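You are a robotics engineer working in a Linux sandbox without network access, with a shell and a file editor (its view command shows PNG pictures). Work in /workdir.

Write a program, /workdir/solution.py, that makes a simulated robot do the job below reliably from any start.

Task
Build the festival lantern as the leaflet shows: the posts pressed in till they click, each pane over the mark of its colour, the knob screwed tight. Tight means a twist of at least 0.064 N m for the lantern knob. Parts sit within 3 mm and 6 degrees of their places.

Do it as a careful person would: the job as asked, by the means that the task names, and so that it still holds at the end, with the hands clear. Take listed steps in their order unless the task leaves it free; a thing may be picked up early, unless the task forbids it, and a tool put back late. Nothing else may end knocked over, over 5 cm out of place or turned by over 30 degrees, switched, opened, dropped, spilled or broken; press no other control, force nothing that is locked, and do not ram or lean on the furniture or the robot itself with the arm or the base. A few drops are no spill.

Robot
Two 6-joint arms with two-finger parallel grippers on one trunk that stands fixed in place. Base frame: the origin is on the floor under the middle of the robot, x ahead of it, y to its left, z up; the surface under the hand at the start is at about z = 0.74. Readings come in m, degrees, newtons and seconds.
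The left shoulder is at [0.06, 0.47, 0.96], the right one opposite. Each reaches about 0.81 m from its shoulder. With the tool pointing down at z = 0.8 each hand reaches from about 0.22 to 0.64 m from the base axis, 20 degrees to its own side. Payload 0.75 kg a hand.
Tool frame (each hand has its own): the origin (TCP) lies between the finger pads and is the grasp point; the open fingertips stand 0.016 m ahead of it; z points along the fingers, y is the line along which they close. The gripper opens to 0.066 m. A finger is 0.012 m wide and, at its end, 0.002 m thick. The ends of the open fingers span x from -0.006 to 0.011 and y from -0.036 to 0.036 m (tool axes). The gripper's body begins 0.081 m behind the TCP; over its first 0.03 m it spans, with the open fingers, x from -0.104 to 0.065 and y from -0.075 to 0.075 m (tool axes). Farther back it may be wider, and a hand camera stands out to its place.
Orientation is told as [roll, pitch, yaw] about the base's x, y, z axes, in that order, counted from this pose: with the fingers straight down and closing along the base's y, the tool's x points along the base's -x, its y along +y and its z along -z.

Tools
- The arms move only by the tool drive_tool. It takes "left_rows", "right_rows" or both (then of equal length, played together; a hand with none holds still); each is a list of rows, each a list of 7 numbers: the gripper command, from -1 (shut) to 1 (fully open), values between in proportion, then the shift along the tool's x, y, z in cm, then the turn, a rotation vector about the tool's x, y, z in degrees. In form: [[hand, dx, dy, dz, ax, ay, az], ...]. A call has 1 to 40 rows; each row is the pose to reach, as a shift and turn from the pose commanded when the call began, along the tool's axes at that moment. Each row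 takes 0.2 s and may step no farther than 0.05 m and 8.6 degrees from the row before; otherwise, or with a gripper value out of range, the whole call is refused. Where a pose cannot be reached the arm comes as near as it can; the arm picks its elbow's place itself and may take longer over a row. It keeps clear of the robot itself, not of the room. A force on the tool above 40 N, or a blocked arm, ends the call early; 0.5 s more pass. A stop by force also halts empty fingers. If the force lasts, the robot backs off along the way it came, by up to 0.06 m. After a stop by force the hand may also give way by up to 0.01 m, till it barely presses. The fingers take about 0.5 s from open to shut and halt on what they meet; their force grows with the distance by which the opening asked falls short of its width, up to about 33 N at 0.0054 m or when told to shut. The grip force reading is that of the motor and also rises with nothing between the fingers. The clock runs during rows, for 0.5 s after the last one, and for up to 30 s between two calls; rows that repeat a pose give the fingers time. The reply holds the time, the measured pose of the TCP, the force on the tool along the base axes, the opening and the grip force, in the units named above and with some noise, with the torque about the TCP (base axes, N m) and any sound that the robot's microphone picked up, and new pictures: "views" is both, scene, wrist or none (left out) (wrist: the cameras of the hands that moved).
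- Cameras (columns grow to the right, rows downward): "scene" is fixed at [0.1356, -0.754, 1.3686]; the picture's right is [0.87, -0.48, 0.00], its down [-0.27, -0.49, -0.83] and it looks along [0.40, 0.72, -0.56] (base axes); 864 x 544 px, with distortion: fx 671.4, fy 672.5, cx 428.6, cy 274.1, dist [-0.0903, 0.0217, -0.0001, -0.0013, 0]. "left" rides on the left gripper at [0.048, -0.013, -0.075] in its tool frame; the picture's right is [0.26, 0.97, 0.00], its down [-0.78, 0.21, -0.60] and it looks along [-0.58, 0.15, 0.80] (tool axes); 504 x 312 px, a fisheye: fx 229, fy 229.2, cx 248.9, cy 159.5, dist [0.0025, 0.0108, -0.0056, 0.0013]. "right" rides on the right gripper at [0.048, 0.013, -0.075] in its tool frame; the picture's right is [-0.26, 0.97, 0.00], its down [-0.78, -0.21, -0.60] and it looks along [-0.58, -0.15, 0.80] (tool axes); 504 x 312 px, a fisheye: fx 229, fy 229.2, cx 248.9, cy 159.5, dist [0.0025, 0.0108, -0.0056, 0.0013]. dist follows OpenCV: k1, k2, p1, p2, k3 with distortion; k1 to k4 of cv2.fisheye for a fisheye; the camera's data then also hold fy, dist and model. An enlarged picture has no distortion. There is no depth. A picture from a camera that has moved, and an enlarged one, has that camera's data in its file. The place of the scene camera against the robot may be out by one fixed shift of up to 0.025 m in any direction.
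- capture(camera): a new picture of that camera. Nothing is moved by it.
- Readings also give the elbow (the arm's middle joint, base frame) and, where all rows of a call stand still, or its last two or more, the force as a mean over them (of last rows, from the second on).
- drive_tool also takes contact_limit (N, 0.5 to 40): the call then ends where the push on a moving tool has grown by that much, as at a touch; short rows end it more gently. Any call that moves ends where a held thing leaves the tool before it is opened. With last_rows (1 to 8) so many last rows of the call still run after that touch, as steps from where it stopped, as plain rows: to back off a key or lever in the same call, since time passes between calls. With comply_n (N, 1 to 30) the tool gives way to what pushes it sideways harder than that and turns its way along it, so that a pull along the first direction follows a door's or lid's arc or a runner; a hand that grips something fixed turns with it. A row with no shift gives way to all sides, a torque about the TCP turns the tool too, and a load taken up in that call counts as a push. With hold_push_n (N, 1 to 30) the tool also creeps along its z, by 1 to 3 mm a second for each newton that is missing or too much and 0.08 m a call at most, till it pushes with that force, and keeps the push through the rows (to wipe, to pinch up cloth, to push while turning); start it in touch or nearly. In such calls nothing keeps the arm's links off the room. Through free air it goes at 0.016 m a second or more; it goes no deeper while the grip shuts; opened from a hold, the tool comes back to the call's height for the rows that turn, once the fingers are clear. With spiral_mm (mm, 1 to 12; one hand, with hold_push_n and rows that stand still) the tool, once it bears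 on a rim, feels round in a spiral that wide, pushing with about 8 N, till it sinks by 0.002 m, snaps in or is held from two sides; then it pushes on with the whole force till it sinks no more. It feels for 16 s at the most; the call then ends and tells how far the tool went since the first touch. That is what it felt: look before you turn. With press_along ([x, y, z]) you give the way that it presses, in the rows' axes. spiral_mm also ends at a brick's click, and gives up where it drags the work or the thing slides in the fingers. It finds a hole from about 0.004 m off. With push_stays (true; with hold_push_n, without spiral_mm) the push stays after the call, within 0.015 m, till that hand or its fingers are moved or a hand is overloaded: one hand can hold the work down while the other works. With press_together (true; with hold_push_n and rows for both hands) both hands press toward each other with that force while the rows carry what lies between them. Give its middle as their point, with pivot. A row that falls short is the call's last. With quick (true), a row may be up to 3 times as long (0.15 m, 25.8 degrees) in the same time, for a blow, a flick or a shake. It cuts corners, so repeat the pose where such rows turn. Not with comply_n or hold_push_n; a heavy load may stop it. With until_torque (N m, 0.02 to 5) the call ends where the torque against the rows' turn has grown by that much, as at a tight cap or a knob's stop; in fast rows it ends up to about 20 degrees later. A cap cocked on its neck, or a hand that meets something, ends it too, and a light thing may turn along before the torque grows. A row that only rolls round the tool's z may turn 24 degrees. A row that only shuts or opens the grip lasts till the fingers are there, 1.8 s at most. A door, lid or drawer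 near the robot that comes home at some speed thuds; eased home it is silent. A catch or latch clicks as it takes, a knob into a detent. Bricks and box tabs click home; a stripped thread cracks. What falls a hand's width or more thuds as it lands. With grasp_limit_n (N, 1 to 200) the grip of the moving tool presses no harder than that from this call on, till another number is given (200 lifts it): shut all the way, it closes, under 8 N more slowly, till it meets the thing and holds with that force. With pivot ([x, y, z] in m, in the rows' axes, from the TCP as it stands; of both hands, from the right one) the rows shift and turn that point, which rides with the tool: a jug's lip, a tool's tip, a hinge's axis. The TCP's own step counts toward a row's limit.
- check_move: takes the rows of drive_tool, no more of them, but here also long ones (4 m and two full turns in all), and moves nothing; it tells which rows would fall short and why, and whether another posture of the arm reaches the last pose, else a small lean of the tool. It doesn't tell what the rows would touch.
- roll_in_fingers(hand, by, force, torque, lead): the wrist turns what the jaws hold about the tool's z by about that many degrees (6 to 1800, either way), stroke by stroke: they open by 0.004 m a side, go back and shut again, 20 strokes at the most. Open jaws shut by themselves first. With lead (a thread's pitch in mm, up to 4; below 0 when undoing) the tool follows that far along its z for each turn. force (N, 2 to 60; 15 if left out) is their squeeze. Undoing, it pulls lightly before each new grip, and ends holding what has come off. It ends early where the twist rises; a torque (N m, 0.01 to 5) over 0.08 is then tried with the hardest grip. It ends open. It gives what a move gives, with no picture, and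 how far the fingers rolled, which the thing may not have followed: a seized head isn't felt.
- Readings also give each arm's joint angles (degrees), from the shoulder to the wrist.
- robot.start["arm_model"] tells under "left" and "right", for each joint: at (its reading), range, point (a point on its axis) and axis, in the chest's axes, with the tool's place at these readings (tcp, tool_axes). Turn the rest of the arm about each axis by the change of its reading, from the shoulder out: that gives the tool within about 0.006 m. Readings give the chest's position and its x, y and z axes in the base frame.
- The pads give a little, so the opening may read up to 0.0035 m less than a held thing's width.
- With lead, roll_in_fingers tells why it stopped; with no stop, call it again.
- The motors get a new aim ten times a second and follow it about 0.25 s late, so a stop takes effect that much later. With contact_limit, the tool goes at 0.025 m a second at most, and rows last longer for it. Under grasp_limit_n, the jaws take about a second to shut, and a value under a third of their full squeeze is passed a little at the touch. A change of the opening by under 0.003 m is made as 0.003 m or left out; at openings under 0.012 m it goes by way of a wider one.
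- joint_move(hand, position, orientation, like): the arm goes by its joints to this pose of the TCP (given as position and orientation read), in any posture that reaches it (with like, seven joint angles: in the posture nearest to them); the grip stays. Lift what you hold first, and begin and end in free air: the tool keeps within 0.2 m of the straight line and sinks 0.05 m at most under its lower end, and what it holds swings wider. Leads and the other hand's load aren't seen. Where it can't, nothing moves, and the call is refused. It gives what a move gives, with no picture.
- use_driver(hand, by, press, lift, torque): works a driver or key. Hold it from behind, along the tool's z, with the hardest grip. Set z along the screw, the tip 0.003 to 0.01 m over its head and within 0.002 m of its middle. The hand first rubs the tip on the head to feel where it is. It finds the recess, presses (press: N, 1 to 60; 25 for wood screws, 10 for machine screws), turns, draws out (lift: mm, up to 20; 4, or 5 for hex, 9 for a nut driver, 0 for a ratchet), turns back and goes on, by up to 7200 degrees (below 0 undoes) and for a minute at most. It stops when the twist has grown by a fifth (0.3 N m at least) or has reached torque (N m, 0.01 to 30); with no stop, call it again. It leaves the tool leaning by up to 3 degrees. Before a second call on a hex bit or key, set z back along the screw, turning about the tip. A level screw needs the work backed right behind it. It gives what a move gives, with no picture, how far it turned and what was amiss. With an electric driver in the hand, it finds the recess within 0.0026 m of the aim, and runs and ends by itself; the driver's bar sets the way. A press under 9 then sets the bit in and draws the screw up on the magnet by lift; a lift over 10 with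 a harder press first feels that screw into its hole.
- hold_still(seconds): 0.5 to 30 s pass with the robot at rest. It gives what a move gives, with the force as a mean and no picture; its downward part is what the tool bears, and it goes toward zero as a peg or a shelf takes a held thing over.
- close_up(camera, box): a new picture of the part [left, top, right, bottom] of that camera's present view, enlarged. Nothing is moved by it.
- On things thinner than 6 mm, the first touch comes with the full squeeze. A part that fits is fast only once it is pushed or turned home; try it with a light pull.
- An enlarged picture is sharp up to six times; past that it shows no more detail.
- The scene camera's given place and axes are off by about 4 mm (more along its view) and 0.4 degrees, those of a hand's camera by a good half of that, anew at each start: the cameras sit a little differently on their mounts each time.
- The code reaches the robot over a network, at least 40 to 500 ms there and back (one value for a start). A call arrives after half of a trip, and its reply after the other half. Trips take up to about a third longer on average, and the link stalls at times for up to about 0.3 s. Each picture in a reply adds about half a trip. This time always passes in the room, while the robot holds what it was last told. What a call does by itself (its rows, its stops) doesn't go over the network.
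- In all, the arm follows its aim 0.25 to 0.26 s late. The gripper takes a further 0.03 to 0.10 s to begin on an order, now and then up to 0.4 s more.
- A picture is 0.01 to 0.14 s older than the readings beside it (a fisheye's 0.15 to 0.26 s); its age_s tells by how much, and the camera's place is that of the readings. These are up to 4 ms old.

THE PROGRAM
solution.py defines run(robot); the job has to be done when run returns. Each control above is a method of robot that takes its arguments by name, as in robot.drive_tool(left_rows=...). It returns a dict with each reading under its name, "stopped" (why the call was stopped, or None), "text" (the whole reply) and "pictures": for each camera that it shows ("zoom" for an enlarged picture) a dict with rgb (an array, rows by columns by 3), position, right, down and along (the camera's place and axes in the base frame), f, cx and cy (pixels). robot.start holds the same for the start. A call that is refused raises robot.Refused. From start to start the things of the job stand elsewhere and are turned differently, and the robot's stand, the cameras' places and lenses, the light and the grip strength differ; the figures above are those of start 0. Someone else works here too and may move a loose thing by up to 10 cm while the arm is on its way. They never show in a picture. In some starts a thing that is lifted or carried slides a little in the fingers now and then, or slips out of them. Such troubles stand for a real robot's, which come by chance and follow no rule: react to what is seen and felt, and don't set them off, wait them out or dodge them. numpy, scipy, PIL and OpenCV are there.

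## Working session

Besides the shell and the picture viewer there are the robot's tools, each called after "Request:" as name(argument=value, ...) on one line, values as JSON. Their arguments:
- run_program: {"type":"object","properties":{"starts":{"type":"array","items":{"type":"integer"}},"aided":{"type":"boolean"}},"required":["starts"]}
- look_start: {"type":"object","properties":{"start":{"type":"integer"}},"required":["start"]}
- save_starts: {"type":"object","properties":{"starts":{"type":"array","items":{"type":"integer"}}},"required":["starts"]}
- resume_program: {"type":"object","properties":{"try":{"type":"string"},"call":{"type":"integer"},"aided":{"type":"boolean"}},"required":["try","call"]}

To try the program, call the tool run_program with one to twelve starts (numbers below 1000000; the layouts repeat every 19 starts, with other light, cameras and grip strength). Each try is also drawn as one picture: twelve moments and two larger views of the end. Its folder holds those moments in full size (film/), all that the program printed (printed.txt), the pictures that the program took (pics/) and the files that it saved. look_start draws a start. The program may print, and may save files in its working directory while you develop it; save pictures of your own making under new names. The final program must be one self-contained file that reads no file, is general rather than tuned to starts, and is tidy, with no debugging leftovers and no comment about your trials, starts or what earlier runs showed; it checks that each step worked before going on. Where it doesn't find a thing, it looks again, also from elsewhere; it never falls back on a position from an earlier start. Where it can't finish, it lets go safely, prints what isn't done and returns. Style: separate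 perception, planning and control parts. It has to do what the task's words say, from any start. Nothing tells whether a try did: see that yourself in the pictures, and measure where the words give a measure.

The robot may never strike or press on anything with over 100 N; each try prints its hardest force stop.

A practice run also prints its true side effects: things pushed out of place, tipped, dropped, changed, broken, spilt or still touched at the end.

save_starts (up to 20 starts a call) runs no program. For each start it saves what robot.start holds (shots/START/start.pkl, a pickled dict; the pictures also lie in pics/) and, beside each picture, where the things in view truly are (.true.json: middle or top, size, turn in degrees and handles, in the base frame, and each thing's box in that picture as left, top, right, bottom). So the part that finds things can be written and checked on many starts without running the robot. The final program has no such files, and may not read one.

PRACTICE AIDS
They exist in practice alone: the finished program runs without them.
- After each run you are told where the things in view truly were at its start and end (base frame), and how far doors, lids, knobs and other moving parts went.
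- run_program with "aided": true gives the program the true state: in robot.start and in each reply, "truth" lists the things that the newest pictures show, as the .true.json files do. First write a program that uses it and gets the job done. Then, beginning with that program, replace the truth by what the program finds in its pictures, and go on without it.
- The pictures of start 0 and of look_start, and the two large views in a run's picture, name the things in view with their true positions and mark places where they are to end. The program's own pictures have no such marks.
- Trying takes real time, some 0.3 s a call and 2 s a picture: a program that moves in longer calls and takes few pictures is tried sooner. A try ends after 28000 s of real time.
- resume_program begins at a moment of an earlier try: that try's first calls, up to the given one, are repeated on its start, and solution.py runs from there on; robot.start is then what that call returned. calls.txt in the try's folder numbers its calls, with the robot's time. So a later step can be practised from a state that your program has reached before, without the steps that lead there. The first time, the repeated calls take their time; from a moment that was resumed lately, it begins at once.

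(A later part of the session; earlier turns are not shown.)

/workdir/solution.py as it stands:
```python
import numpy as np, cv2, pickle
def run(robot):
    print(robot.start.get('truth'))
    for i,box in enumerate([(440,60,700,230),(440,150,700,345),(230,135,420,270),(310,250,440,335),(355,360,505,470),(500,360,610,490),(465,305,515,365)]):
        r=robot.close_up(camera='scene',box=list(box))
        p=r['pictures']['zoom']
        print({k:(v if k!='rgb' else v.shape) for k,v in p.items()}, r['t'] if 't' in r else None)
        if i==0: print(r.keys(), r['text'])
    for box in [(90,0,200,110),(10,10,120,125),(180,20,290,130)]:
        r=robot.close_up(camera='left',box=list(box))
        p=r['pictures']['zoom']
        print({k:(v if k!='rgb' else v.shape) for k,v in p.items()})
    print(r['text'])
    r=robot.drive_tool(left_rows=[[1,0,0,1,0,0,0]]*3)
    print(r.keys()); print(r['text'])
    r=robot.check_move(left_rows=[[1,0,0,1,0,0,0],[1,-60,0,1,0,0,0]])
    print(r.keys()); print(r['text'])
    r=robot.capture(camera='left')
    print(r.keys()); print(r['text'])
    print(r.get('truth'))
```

```bash
cd /workdir; ls -R runs/002_start0 | head -60; cut -c1-900 runs/002_start0/printed.txt | tail -n +2 | head -60; cat runs/002_start0/calls.txt | cut -c1-200
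```

```text
runs/002_start0:
calls.txt
film
film.png
pics
printed.txt
solution.py

runs/002_start0/film:
00_0s.png
01_0s.png
02_0s.png
03_0s.png
04_0s.png
05_0s.png
06_3s.png
07_3s.png
08_3s.png
09_3s.png
10_3s.png
11_3s.png

runs/002_start0/pics:
000_left.json
000_left.png
000_right.json
000_right.png
000_scene.json
000_scene.png
001_zoom.json
001_zoom.png
002_zoom.json
002_zoom.png
003_zoom.json
003_zoom.png
004_zoom.json
004_zoom.png
005_zoom.json
005_zoom.png
006_zoom.json
006_zoom.png
007_zoom.json
007_zoom.png
008_zoom.json
008_zoom.png
009_zoom.json
009_zoom.png
010_zoom.json
010_zoom.png
013_left.json
013_left.png
{'position': array([ 0.1356, -0.754 ,  1.3686]), 'right': array([ 0.8745, -0.485 ,  0.    ]), 'down': array([-0.2718, -0.49  , -0.8282]), 'along': array([ 0.4017,  0.7243, -0.5604]), 'f': 2086.4, 'cx': -18.6, 'cy': 680.9, 'age_s': 0.092, 'rgb': (544, 864, 3)} None
dict_keys(['stopped', 'text', '3.11 times; it has an f, cx and cy of its own', 'truth', 'pictures']) 3.11 times; it has an f, cx and cy of its own
{'position': array([ 0.1356, -0.754 ,  1.3686]), 'right': array([ 0.8745, -0.485 ,  0.    ]), 'down': array([-0.2718, -0.49  , -0.8282]), 'along': array([ 0.4017,  0.7243, -0.5604]), 'f': 1842.3, 'cx': 36.5, 'cy': 346.4, 'age_s': 0.062, 'rgb': (544, 864, 3)} None
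{'position': array([ 0.1356, -0.754 ,  1.3686]), 'right': array([ 0.8745, -0.485 ,  0.    ]), 'down': array([-0.2718, -0.49  , -0.8282]), 'along': array([ 0.4017,  0.7243, -0.5604]), 'f': 2681.0, 'cx': 849.7, 'cy': 560.4, 'age_s': 0.109, 'rgb': (544, 864, 3)} None
{'position': array([ 0.1356, -0.754 ,  1.3686]), 'right': array([ 0.8745, -0.485 ,  0.    ]), 'down': array([-0.2718, -0.49  , -0.8282]), 'along': array([ 0.4017,  0.7243, -0.5604]), 'f': 4290.6, 'cx': 775.5, 'cy': 154.1, 'age_s': 0.089, 'rgb': (544, 864, 3)} None
{'position': array([ 0.1356, -0.754 ,  1.3686]), 'right': array([ 0.8745, -0.485 ,  0.    ]), 'down': array([-0.2718, -0.49  , -0.8282]), 'along': array([ 0.4017,  0.7243, -0.5604]), 'f': 3275.8, 'cx': 424.4, 'cy': -419.2, 'age_s': 0.126, 'rgb': (544, 864, 3)} None
{'position': array([ 0.1356, -0.754 ,  1.3686]), 'right': array([ 0.8745, -0.485 ,  0.    ]), 'down': array([-0.2718, -0.49  , -0.8282]), 'along': array([ 0.4017,  0.7243, -0.5604]), 'f': 2741.4, 'cx': -91.2, 'cy': -351.2, 'age_s': 0.096, 'rgb': (544, 864, 3)} None
{'position': array([ 0.1356, -0.754 ,  1.3686]), 'right': array([ 0.8745, -0.485 ,  0.    ]), 'down': array([-0.2718, -0.49  , -0.8282]), 'along': array([ 0.4017,  0.7243, -0.5604]), 'f': 6065.6, 'cx': -124.5, 'cy': -278.7, 'age_s': 0.076, 'rgb': (544, 864, 3)} None
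{'position': array([0.3568, 0.3829, 1.0644]), 'right': array([-0.2533,  0.9673,  0.006 ]), 'down': array([0.7844, 0.2018, 0.5865]), 'along': array([ 0.5661,  0.1533, -0.8099]), 'f': 613.9, 'cx': 638.9, 'cy': 640.7, 'age_s': 0.208, 'rgb': (504, 504, 3)}
{'position': array([0.3568, 0.3829, 1.0644]), 'right': array([-0.2533,  0.9673,  0.006 ]), 'down': array([0.7844, 0.2018, 0.5865]), 'along': array([ 0.5661,  0.1533, -0.8099]), 'f': 255.2, 'cx': 547.1, 'cy': 547.1, 'age_s': 0.205, 'rgb': (504, 504, 3)}
{'position': array([0.3568, 0.3829, 1.0644]), 'right': array([-0.2533,  0.9673,  0.006 ]), 'down': array([0.7844, 0.2018, 0.5865]), 'along': array([ 0.5661,  0.1533, -0.8099]), 'f': 853.0, 'cx': 315.2, 'cy': 614.3, 'age_s': 0.199, 'rgb': (504, 504, 3)}
3.72 times; it has an f, cx and cy of its own
dict_keys(['stopped', 'text', 't', 'left_position', 'left_orientation', 'left_force', 'left_mean force', 'left_ft_torque', 'left_gripper_width', 'left_grasp_force', 'left_joint angles', 'left_elbow', 'right_position', 'right_orientation', 'right_force', 'right_mean force', 'right_ft_torque', 'right_gripper_width', 'right_grasp_force', 'right_joint angles', 'right_elbow', "left joints allow a turn about the tool's z of", 'chest position', 'chest axes', 'truth', 'pictures'])
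t: 3.1
left_position: [0.4044, 0.3952, 0.982]
left_orientation: [0.0, 0.3, -0.1]
left_force: [0.0, 0.1, 1.2]
left_mean force: [0.09, 0.35, 1.15]
left_ft_torque: [0.02, 0.05, -0.01]
left_gripper_width: 0.066
left_grasp_force: 0.0
left_joint angles: [12.2, 0.8, 0.0, 104.2, 0.0, 75.3, 12.1]
left_elbow: [0.122, 0.4572, 1.259]
right_position: [0.2857, -0.0375, 1.0669]
right_orientation: [-0.9, 0.5, 0.3]
right_force: [1.8, 1.6, 0.5]
right_mean force: [0.84, 1.83, 0.25]
right_ft_torque: [-0.02, 0.01, 0.01]
right_gripper_width: 0.066
right_grasp_force: 0.1
right_joint angles: [62.4, 29.9, 0.0, 45.3, 0.1, 105.8, 62.0]
right_elbow: [0.153, -0.292, 1.19]
left joints allow a turn about the tool's z of: [180.0, -160.0]
chest position: [-0.0001, -0.0, 0.96]
chest axes: [[1.0, 0.0, 0.0], [0.0, 1.0, 0.0], [0.0, 0.0, 1.0]]
dict_keys(['stopped', 'text', 'left hand would fall short', 'truth', 'pictures'])
left hand would fall short: row 2 (row 2: the arm is stretched; short by 0.382 m and 0.0 degrees; no clear posture reaches the last pose from here)
dict_keys(['stopped', 'text', 'taken', 'truth', 'pictures'])
taken
[{'name': 'lantern base', 'centre': [0.466, 0.046, 0.751], 'size': [0.176, 0.152, 0.022], 'yaw': -140.0, 'tilt': 0, 'foot_top_z': [0.74, 0.762]}, {'name': 'electric candle', 'centre': [0.555, -0.152, 0.773], 'size': [0.038, 0.038, 0.058], 'yaw': -90.0, 'tilt': 0, 'foot_top_z': [0.744, 0.802]}, {'name': 'pink lantern pane', 'centre': [0.514, 0.369, 0.796], 'size': [0.051, 0.003, 0.104], 'yaw': -92.0, 'tilt': 0, 'foot_top_z': [0.744, 0.848]}, {'name': 'orange lantern pane', 'centre': [0.376, 0.373, 0.796], 'size': [0.051, 0.003, 0.104], 'yaw': -92.0, 'tilt': 0, 'foot_top_z': [0.744, 0.848]}, {'name': 'teal lantern pane', 'centre': [0.56, 0.367, 0.796], 'size': [0.051, 0.003, 0.104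], 'yaw': -92.0, 'tilt': 0, 'foot_top_z': [0.744, 0.848]}, {'name': 'pink lantern pane', 'centre': [0.606, 0.366, 0.796], 'size': [0.051, 0.003, 0.104], 'yaw': -92.0, 'tilt': 0, 'foot_top_z': [0.744, 0.848]}, {'na
1 0.1 s close_up
2 0.3 s close_up
3 0.5 s close_up
4 0.6 s close_up
5 0.8 s close_up
6 1.0 s close_up
7 1.2 s close_up
8 1.3 s close_up
9 1.6 s close_up
10 1.8 s close_up
11 3.1 s drive_tool
12 3.2 s check_move
13 3.3 s capture
```

```bash
cd /workdir; python3 -c "
import cv2, numpy as np
g=[cv2.imread(f'runs/002_start0/pics/00{i}_zoom.png') for i in range(1,8)]
cv2.imwrite('tmp/a.png',np.vstack([np.hstack(g[:2]),np.hstack(g[2:4])]))
h=[cv2.imread(f'runs/002_start0/pics/0{i:02d}_zoom.png') for i in range(8,11)]
h=np.hstack(h); h=np.pad(h,((0,0),(0,1728-h.shape[1]),(0,0)))
cv2.imwrite('tmp/b.png',np.vstack([np.hstack(g[4:6]),h]))
"
```

```text
(no output)
```

View /workdir/tmp/a.png

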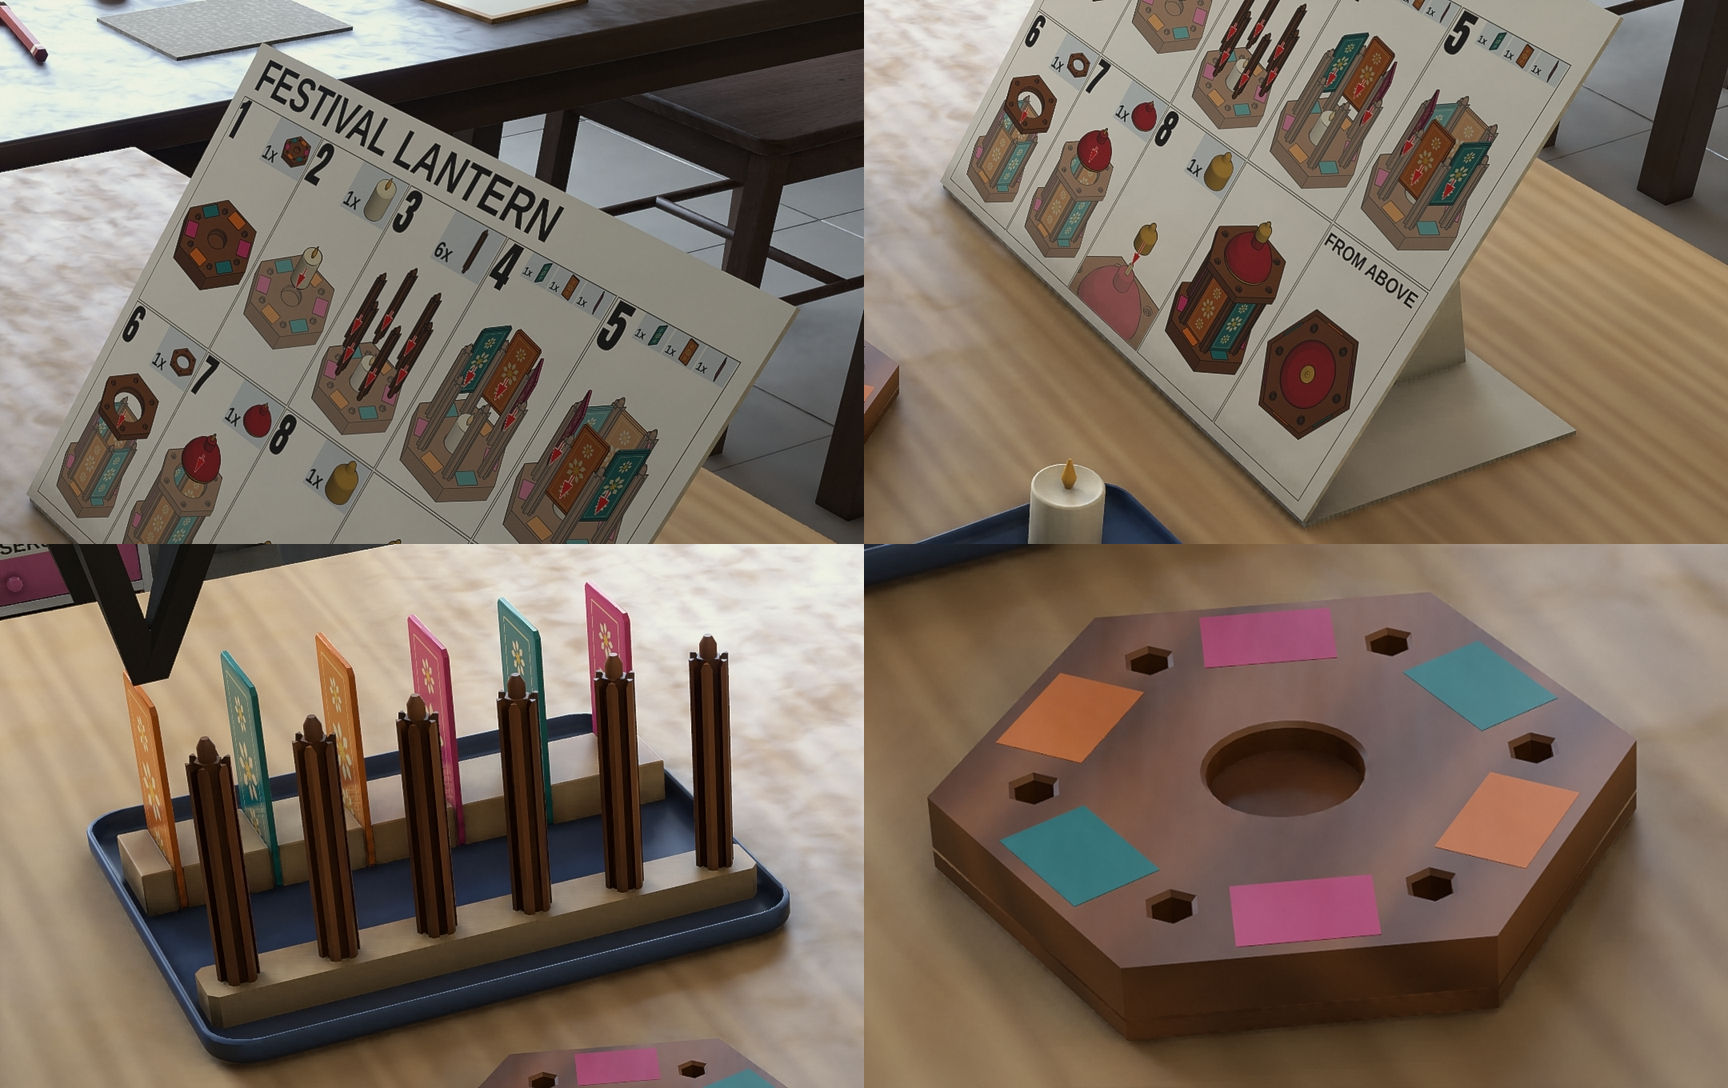

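View /workdir/tmp/b.png

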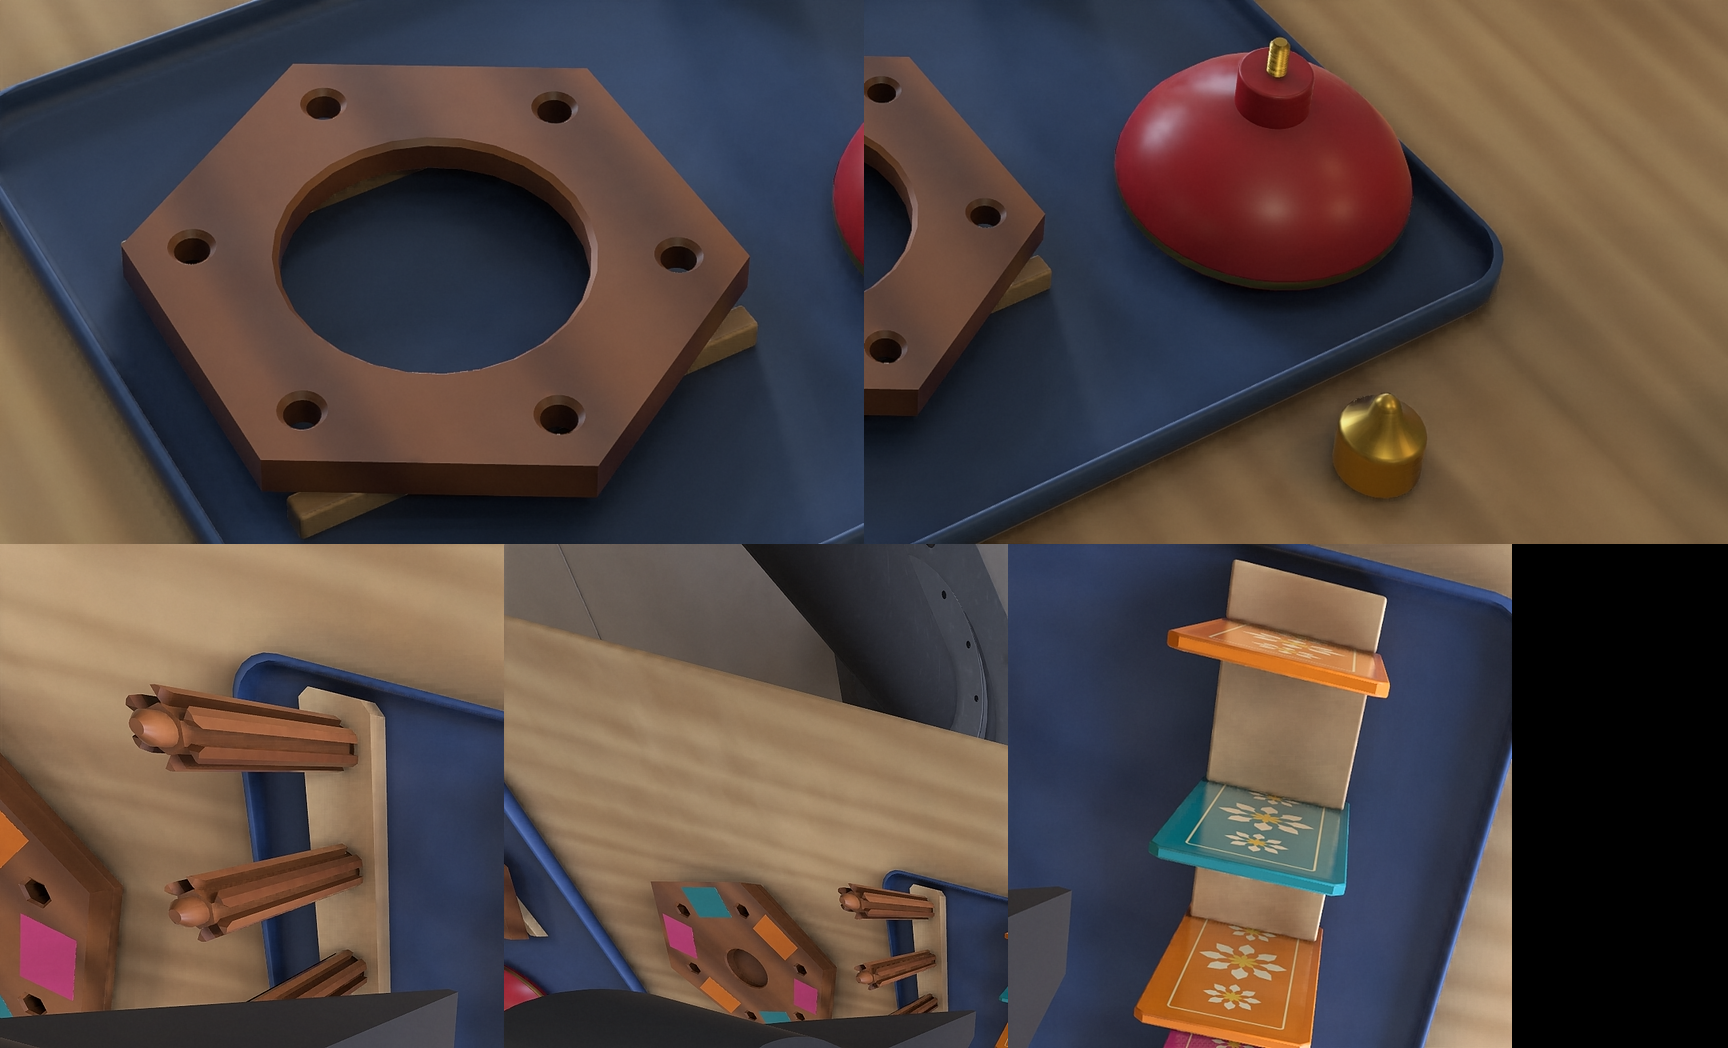

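```bash
mkdir -p /workdir/dev && cd /workdir/dev && cat > base_exp.py <<'EOF'
import numpy as np, cv2, pickle
from scipy.spatial.transform import Rotation as Rot
R0=np.diag([-1.,1.,-1.])
def T_(R,p):
    T=np.eye(4); T[:3,:3]=R; T[:3,3]=p; return T
def pose(pos,ori): return T_(Rot.from_euler('xyz',ori,degrees=True).as_matrix()@R0,pos)
def ori_of(T): return Rot.from_matrix(T[:3,:3]@R0).as_euler('xyz',degrees=True)
inv=np.linalg.inv
LOG=[]
class Rec:
    def __init__(s,robot): s.r=robot; s.start=robot.start; s.n=0; LOG.append(('start',{},strip(robot.start)))
    def __getattr__(s,name):
        f=getattr(s.r,name)
        if name=='Refused': return f
        def g(**k):
            r=f(**k); s.n+=1; LOG.append((name,k,strip(r))); return r
        return g
def strip(r):
    r=dict(r); r['pictures']={c:{k:v for k,v in p.items() if k!='rgb'} for c,p in r.get('pictures',{}).items()}; return r
def dump(): pickle.dump(LOG,open('log.pkl','wb'))
class Arm:
    def __init__(s,robot,side):
        s.robot=robot; s.side=side; s.take(robot.start); s.cmd=s.read.copy(); s.grip=1.
    def take(s,r):
        s.r=r; s.read=pose(r[s.side+'_position'],r[s.side+'_orientation'])
    def row(s,T):
        D=inv(s.cmd)@T
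        return [s.grip,*(D[:3,3]*100),*Rot.from_matrix(D[:3,:3]).as_rotvec(degrees=True)]
    def go(s,T,step=0.03,ang=7,hold=1,**k):
        D=inv(s.cmd)@T; rv=Rot.from_matrix(D[:3,:3]).as_rotvec(degrees=True)
        n=int(max(1,np.ceil(np.linalg.norm(D[:3,3])/step),np.ceil(np.linalg.norm(rv)/ang)))
        rows=[[s.grip,*map(float,D[:3,3]*100*(i+1)/n),*map(float,rv*(i+1)/n)] for i in range(n)]
        rows+= [rows[-1]]*hold
        r=s.robot.drive_tool(**{s.side+'_rows':rows},**k); s.take(r)
        if r['stopped']: print('STOP',r['stopped']); s.cmd=s.read.copy()
        else: s.cmd=T.copy()
        LOG[-1][2]['cmd']=T.copy(); LOG[-1][2]['side']=s.side
        return r
    def jm(s,T):
        r=s.robot.joint_move(hand=s.side,position=list(map(float,T[:3,3])),orientation=list(map(float,ori_of(T)))); s.take(r); s.cmd=T.copy()
        LOG[-1][2]['cmd']=T.copy(); LOG[-1][2]['side']=s.side
        return r
    def err(s):
        return np.round(np.r_[(s.read[:3,3]-s.cmd[:3,3])*1000,Rot.from_matrix(s.read[:3,:3]@s.cmd[:3,:3].T).as_rotvec(degrees=True)],1)
EOF
cat > e1.py <<'EOF'
def run(robot):
    robot=Rec(robot)
    L=Arm(robot,'left'); R=Arm(robot,'right')
    R.go(pose([0.3,-0.35,1.05],[0,0,0]))
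    p=np.array([0.42,0.1,0.93])
    r=L.go(pose(p,[0,0,0])); print('go',L.err(),r['t'])
    r=L.jm(pose(p+[0,0,0.03],[0,0,0])); print('jm',L.err(),r['text'])
    L.go(pose(p,[0,0,0])); print(L.err())
    for ax in range(3):
        for d in [1,2,3,4,6,8,10,12,13,14,12,10,8,6,4,2,0,-2,-4,-5,-6,0]:
            q=p.copy(); q[ax]+=d/1000
            r=L.go(pose(q,[0,0,0]),hold=0); print(ax,d,np.round((L.read[:3,3]-p)*1000,1),r['left_orientation'],r['left_joint angles'],r['left_force'],r['t'])
    for ax in range(3):
        for d in [1,2,3,4,5,4,3,2,1,0,-1,-2,0]:
            o=np.zeros(3); o[ax]=d
            r=L.go(pose(p,o),hold=0); print('rot',ax,d,np.round((L.read[:3,3]-p)*1000,1),r['left_orientation'],r['left_joint angles'],r['left_force'],r['t'])
    dump()
EOF
cat base_exp.py e1.py > ../solution.py
```

```text
(no output)
```

Request:
run_program(starts=[0])

```text
start 0: the program ran to its end; ended at 95 s after 109 calls; force stops 0; side effects: none; picture: runs/003_start0/film.png
truly, at the start (base frame, m): lantern base middle [0.466, 0.046, 0.751], turned -140.0 degrees; electric candle middle [0.555, -0.152, 0.773], turned -90.0 degrees; pink lantern pane middle [0.514, 0.369, 0.796], turned -92.0 degrees; orange lantern pane middle [0.376, 0.373, 0.796], turned -92.0 degrees; teal lantern pane middle [0.56, 0.367, 0.796], turned -92.0 degrees; pink lantern pane middle [0.606, 0.366, 0.796], turned -92.0 degrees; orange lantern pane middle [0.468, 0.37, 0.796], turned -92.0 degrees; teal lantern pane middle [0.422, 0.371, 0.796], turned -92.0 degrees; lantern crown ring middle [0.412, -0.24, 0.757], turned -90.0 degrees; lantern dome middle [0.556, -0.291, 0.776], turned 67.0 degrees; lantern post middle [0.373, 0.253, 0.81], turned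 -92.0 degrees; lantern post middle [0.419, 0.251, 0.81], turned -92.0 degrees; lantern post middle [0.465, 0.25, 0.81], turned -92.0 degrees; lantern post middle [0.511, 0.249, 0.81], turned -92.0 degrees; lantern post middle [0.557, 0.247, 0.81], turned -92.0 degrees; lantern post middle [0.603, 0.246, 0.81], turned -92.0 degrees
truly, at the end (base frame, m): lantern base middle [0.466, 0.046, 0.751], turned -140.0 degrees; electric candle middle [0.555, -0.152, 0.773], turned -90.0 degrees; pink lantern pane middle [0.514, 0.369, 0.796], turned -92.0 degrees; orange lantern pane middle [0.376, 0.373, 0.796], turned -92.0 degrees; teal lantern pane middle [0.56, 0.367, 0.796], turned -92.0 degrees; pink lantern pane middle [0.606, 0.366, 0.796], turned -92.0 degrees; orange lantern pane middle [0.468, 0.37, 0.796], turned -92.0 degrees; teal lantern pane middle [0.422, 0.371, 0.796], turned -92.0 degrees; lantern crown ring middle [0.412, -0.24, 0.757], turned -90.0 degrees; lantern dome middle [0.556, -0.291, 0.776], turned 67.0 degrees; lantern post middle [0.373, 0.253, 0.81], turned -92.0 degrees; lantern post middle [0.419, 0.251, 0.81], turned -92.0 degrees; lantern post middle [0.465, 0.25, 0.81], turned -92.0 degrees; lantern post middle [0.511, 0.249, 0.81], turned -92.0 degrees; lantern knob middle [0.524, -0.389, 0.754], turned -70.0 degrees; blue post tray middle [0.49, 0.324, 0.753], turned -92.0 degrees
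3, 3.7, -1.0] 75.6
rot 1 4 [-3.1  1.5 -7.3] [0.9, 4.3, 0.0] [45.0, 37.1, 0.0, 60.8, 2.5, 85.8, 44.7] [-3.1, 3.5, -1.2] 76.4
rot 1 5 [-2.5  1.5 -7.8] [1.1, 5.6, 0.2] [44.6, 38.1, 0.0, 59.2, 3.2, 87.4, 44.4] [-4.1, 3.6, -0.4] 77.2
rot 1 4 [ -0.8   2.  -12. ] [1.1, 5.0, 0.2] [44.6, 38.2, 0.0, 59.9, 2.8, 86.3, 44.4] [3.3, -2.2, 0.1] 78.0
rot 1 3 [ -1.2   1.7 -15.2] [1.4, 4.6, 0.1] [44.9, 38.2, 0.0, 60.5, 2.3, 85.6, 44.6] [4.0, -3.8, -0.1] 79.1
rot 1 2 [ -1.1   2.  -19. ] [1.6, 3.7, 0.1] [45.1, 37.9, 0.0, 61.7, 1.6, 84.2, 44.9] [4.3, -5.5, 0.0] 79.9
rot 1 1 [ -0.9   2.1 -19.1] [1.8, 2.8, 0.1] [45.4, 37.5, 0.0, 62.5, 0.8, 83.4, 45.2] [5.1, -5.0, 0.3] 80.7
rot 1 0 [ -1.2   2.1 -19.3] [1.5, 1.9, 0.1] [45.6, 36.7, 0.0, 63.8, 0.4, 82.0, 45.5] [5.0, -4.5, 0.1] 81.5
rot 1 -1 [ -1.7   1.9 -19.9] [1.6, 0.9, 0.0] [45.9, 36.3, 0.0, 64.6, -0.4, 81.0, 46.0] [5.2, -4.3, 0.8] 82.3
rot 1 -2 [ -0.8   2.3 -18.8] [1.8, -0.2, 0.0] [46.2, 35.8, 0.0, 65.3, -1.3, 80.1, 46.3] [4.3, -4.9, 0.3] 83.1
rot 1 0 [ -2.9   2.1 -15.4] [1.4, 1.0, -0.1] [45.9, 35.8, 0.0, 64.7, -0.2, 81.3, 45.9] [-0.9, 1.5, -1.1] 84.0
rot 2 1 [ -2.7   2.  -13.2] [1.3, 1.1, 0.6] [45.9, 35.7, 0.0, 64.3, 0.0, 81.7, 46.4] [-1.6, 2.7, -1.6] 84.9
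rot 2 2 [ -2.6   2.2 -13.2] [1.3, 1.1, 1.9] [45.9, 35.7, 0.0, 64.3, 0.0, 81.7, 47.7] [-2.4, 1.5, -1.0] 85.7
rot 2 3 [ -2.6   2.2 -12.8] [1.3, 1.1, 2.7] [45.9, 35.8, 0.0, 64.2, 0.0, 81.8, 48.5] [-2.1, 2.4, 0.2] 86.5
rot 2 4 [ -2.5   2.  -12.6] [1.4, 1.1, 3.8] [45.8, 35.7, 0.0, 64.1, 0.0, 81.9, 49.5] [-2.4, 2.4, -1.4] 87.3
rot 2 5 [ -2.5   2.  -12.5] [1.4, 1.1, 4.6] [45.8, 35.7, 0.0, 64.1, 0.0, 81.9, 50.4] [-2.2, 3.0, -2.5] 88.2
rot 2 4 [ -2.5   2.  -12.5] [1.4, 1.1, 4.2] [45.8, 35.8, 0.0, 64.1, 0.0, 81.9, 50.0] [-1.6, 2.7, -1.0] 89.0
rot 2 3 [ -2.5   2.  -12.5] [1.4, 1.1, 3.3] [45.8, 35.8, 0.0, 64.1, 0.0, 81.9, 49.1] [-1.5, 1.9, -0.1] 89.8
rot 2 2 [ -2.5   2.  -12.5] [1.3, 1.1, 2.1] [45.8, 35.8, 0.0, 64.1, 0.0, 81.9, 47.9] [-1.5, 2.1, -0.5] 90.6
rot 2 1 [ -2.5   2.  -12.5] [1.3, 1.2, 1.2] [45.8, 35.8, 0.0, 64.1, 0.0, 81.9, 46.9] [-1.9, 2.0, -0.3] 91.4
rot 2 0 [ -2.5   2.  -12.5] [1.3, 1.2, 0.3] [45.8, 35.8, 0.0, 64.1, 0.0, 81.9, 46.0] [-2.2, 2.5, -0.6] 92.2
rot 2 -1 [ -2.5   2.  -12.5] [1.3, 1.2, -0.6] [45.8, 35.8, 0.0, 64.1, 0.0, 81.9, 45.2] [-1.5, 1.4, -1.1] 93.0
rot 2 -2 [ -2.5   2.  -12.5] [1.3, 1.2, -1.9] [45.8, 35.8, 0.0, 64.1, 0.0, 81.9, 43.9] [-2.1, 1.7, -1.3] 93.8
rot 2 0 [ -2.5   2.  -12.5] [1.3, 1.2, -0.1] [45.8, 35.8, 0.0, 64.1, 0.0, 81.9, 45.7] [0.8, 0.1, 0.7] 94.6
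```

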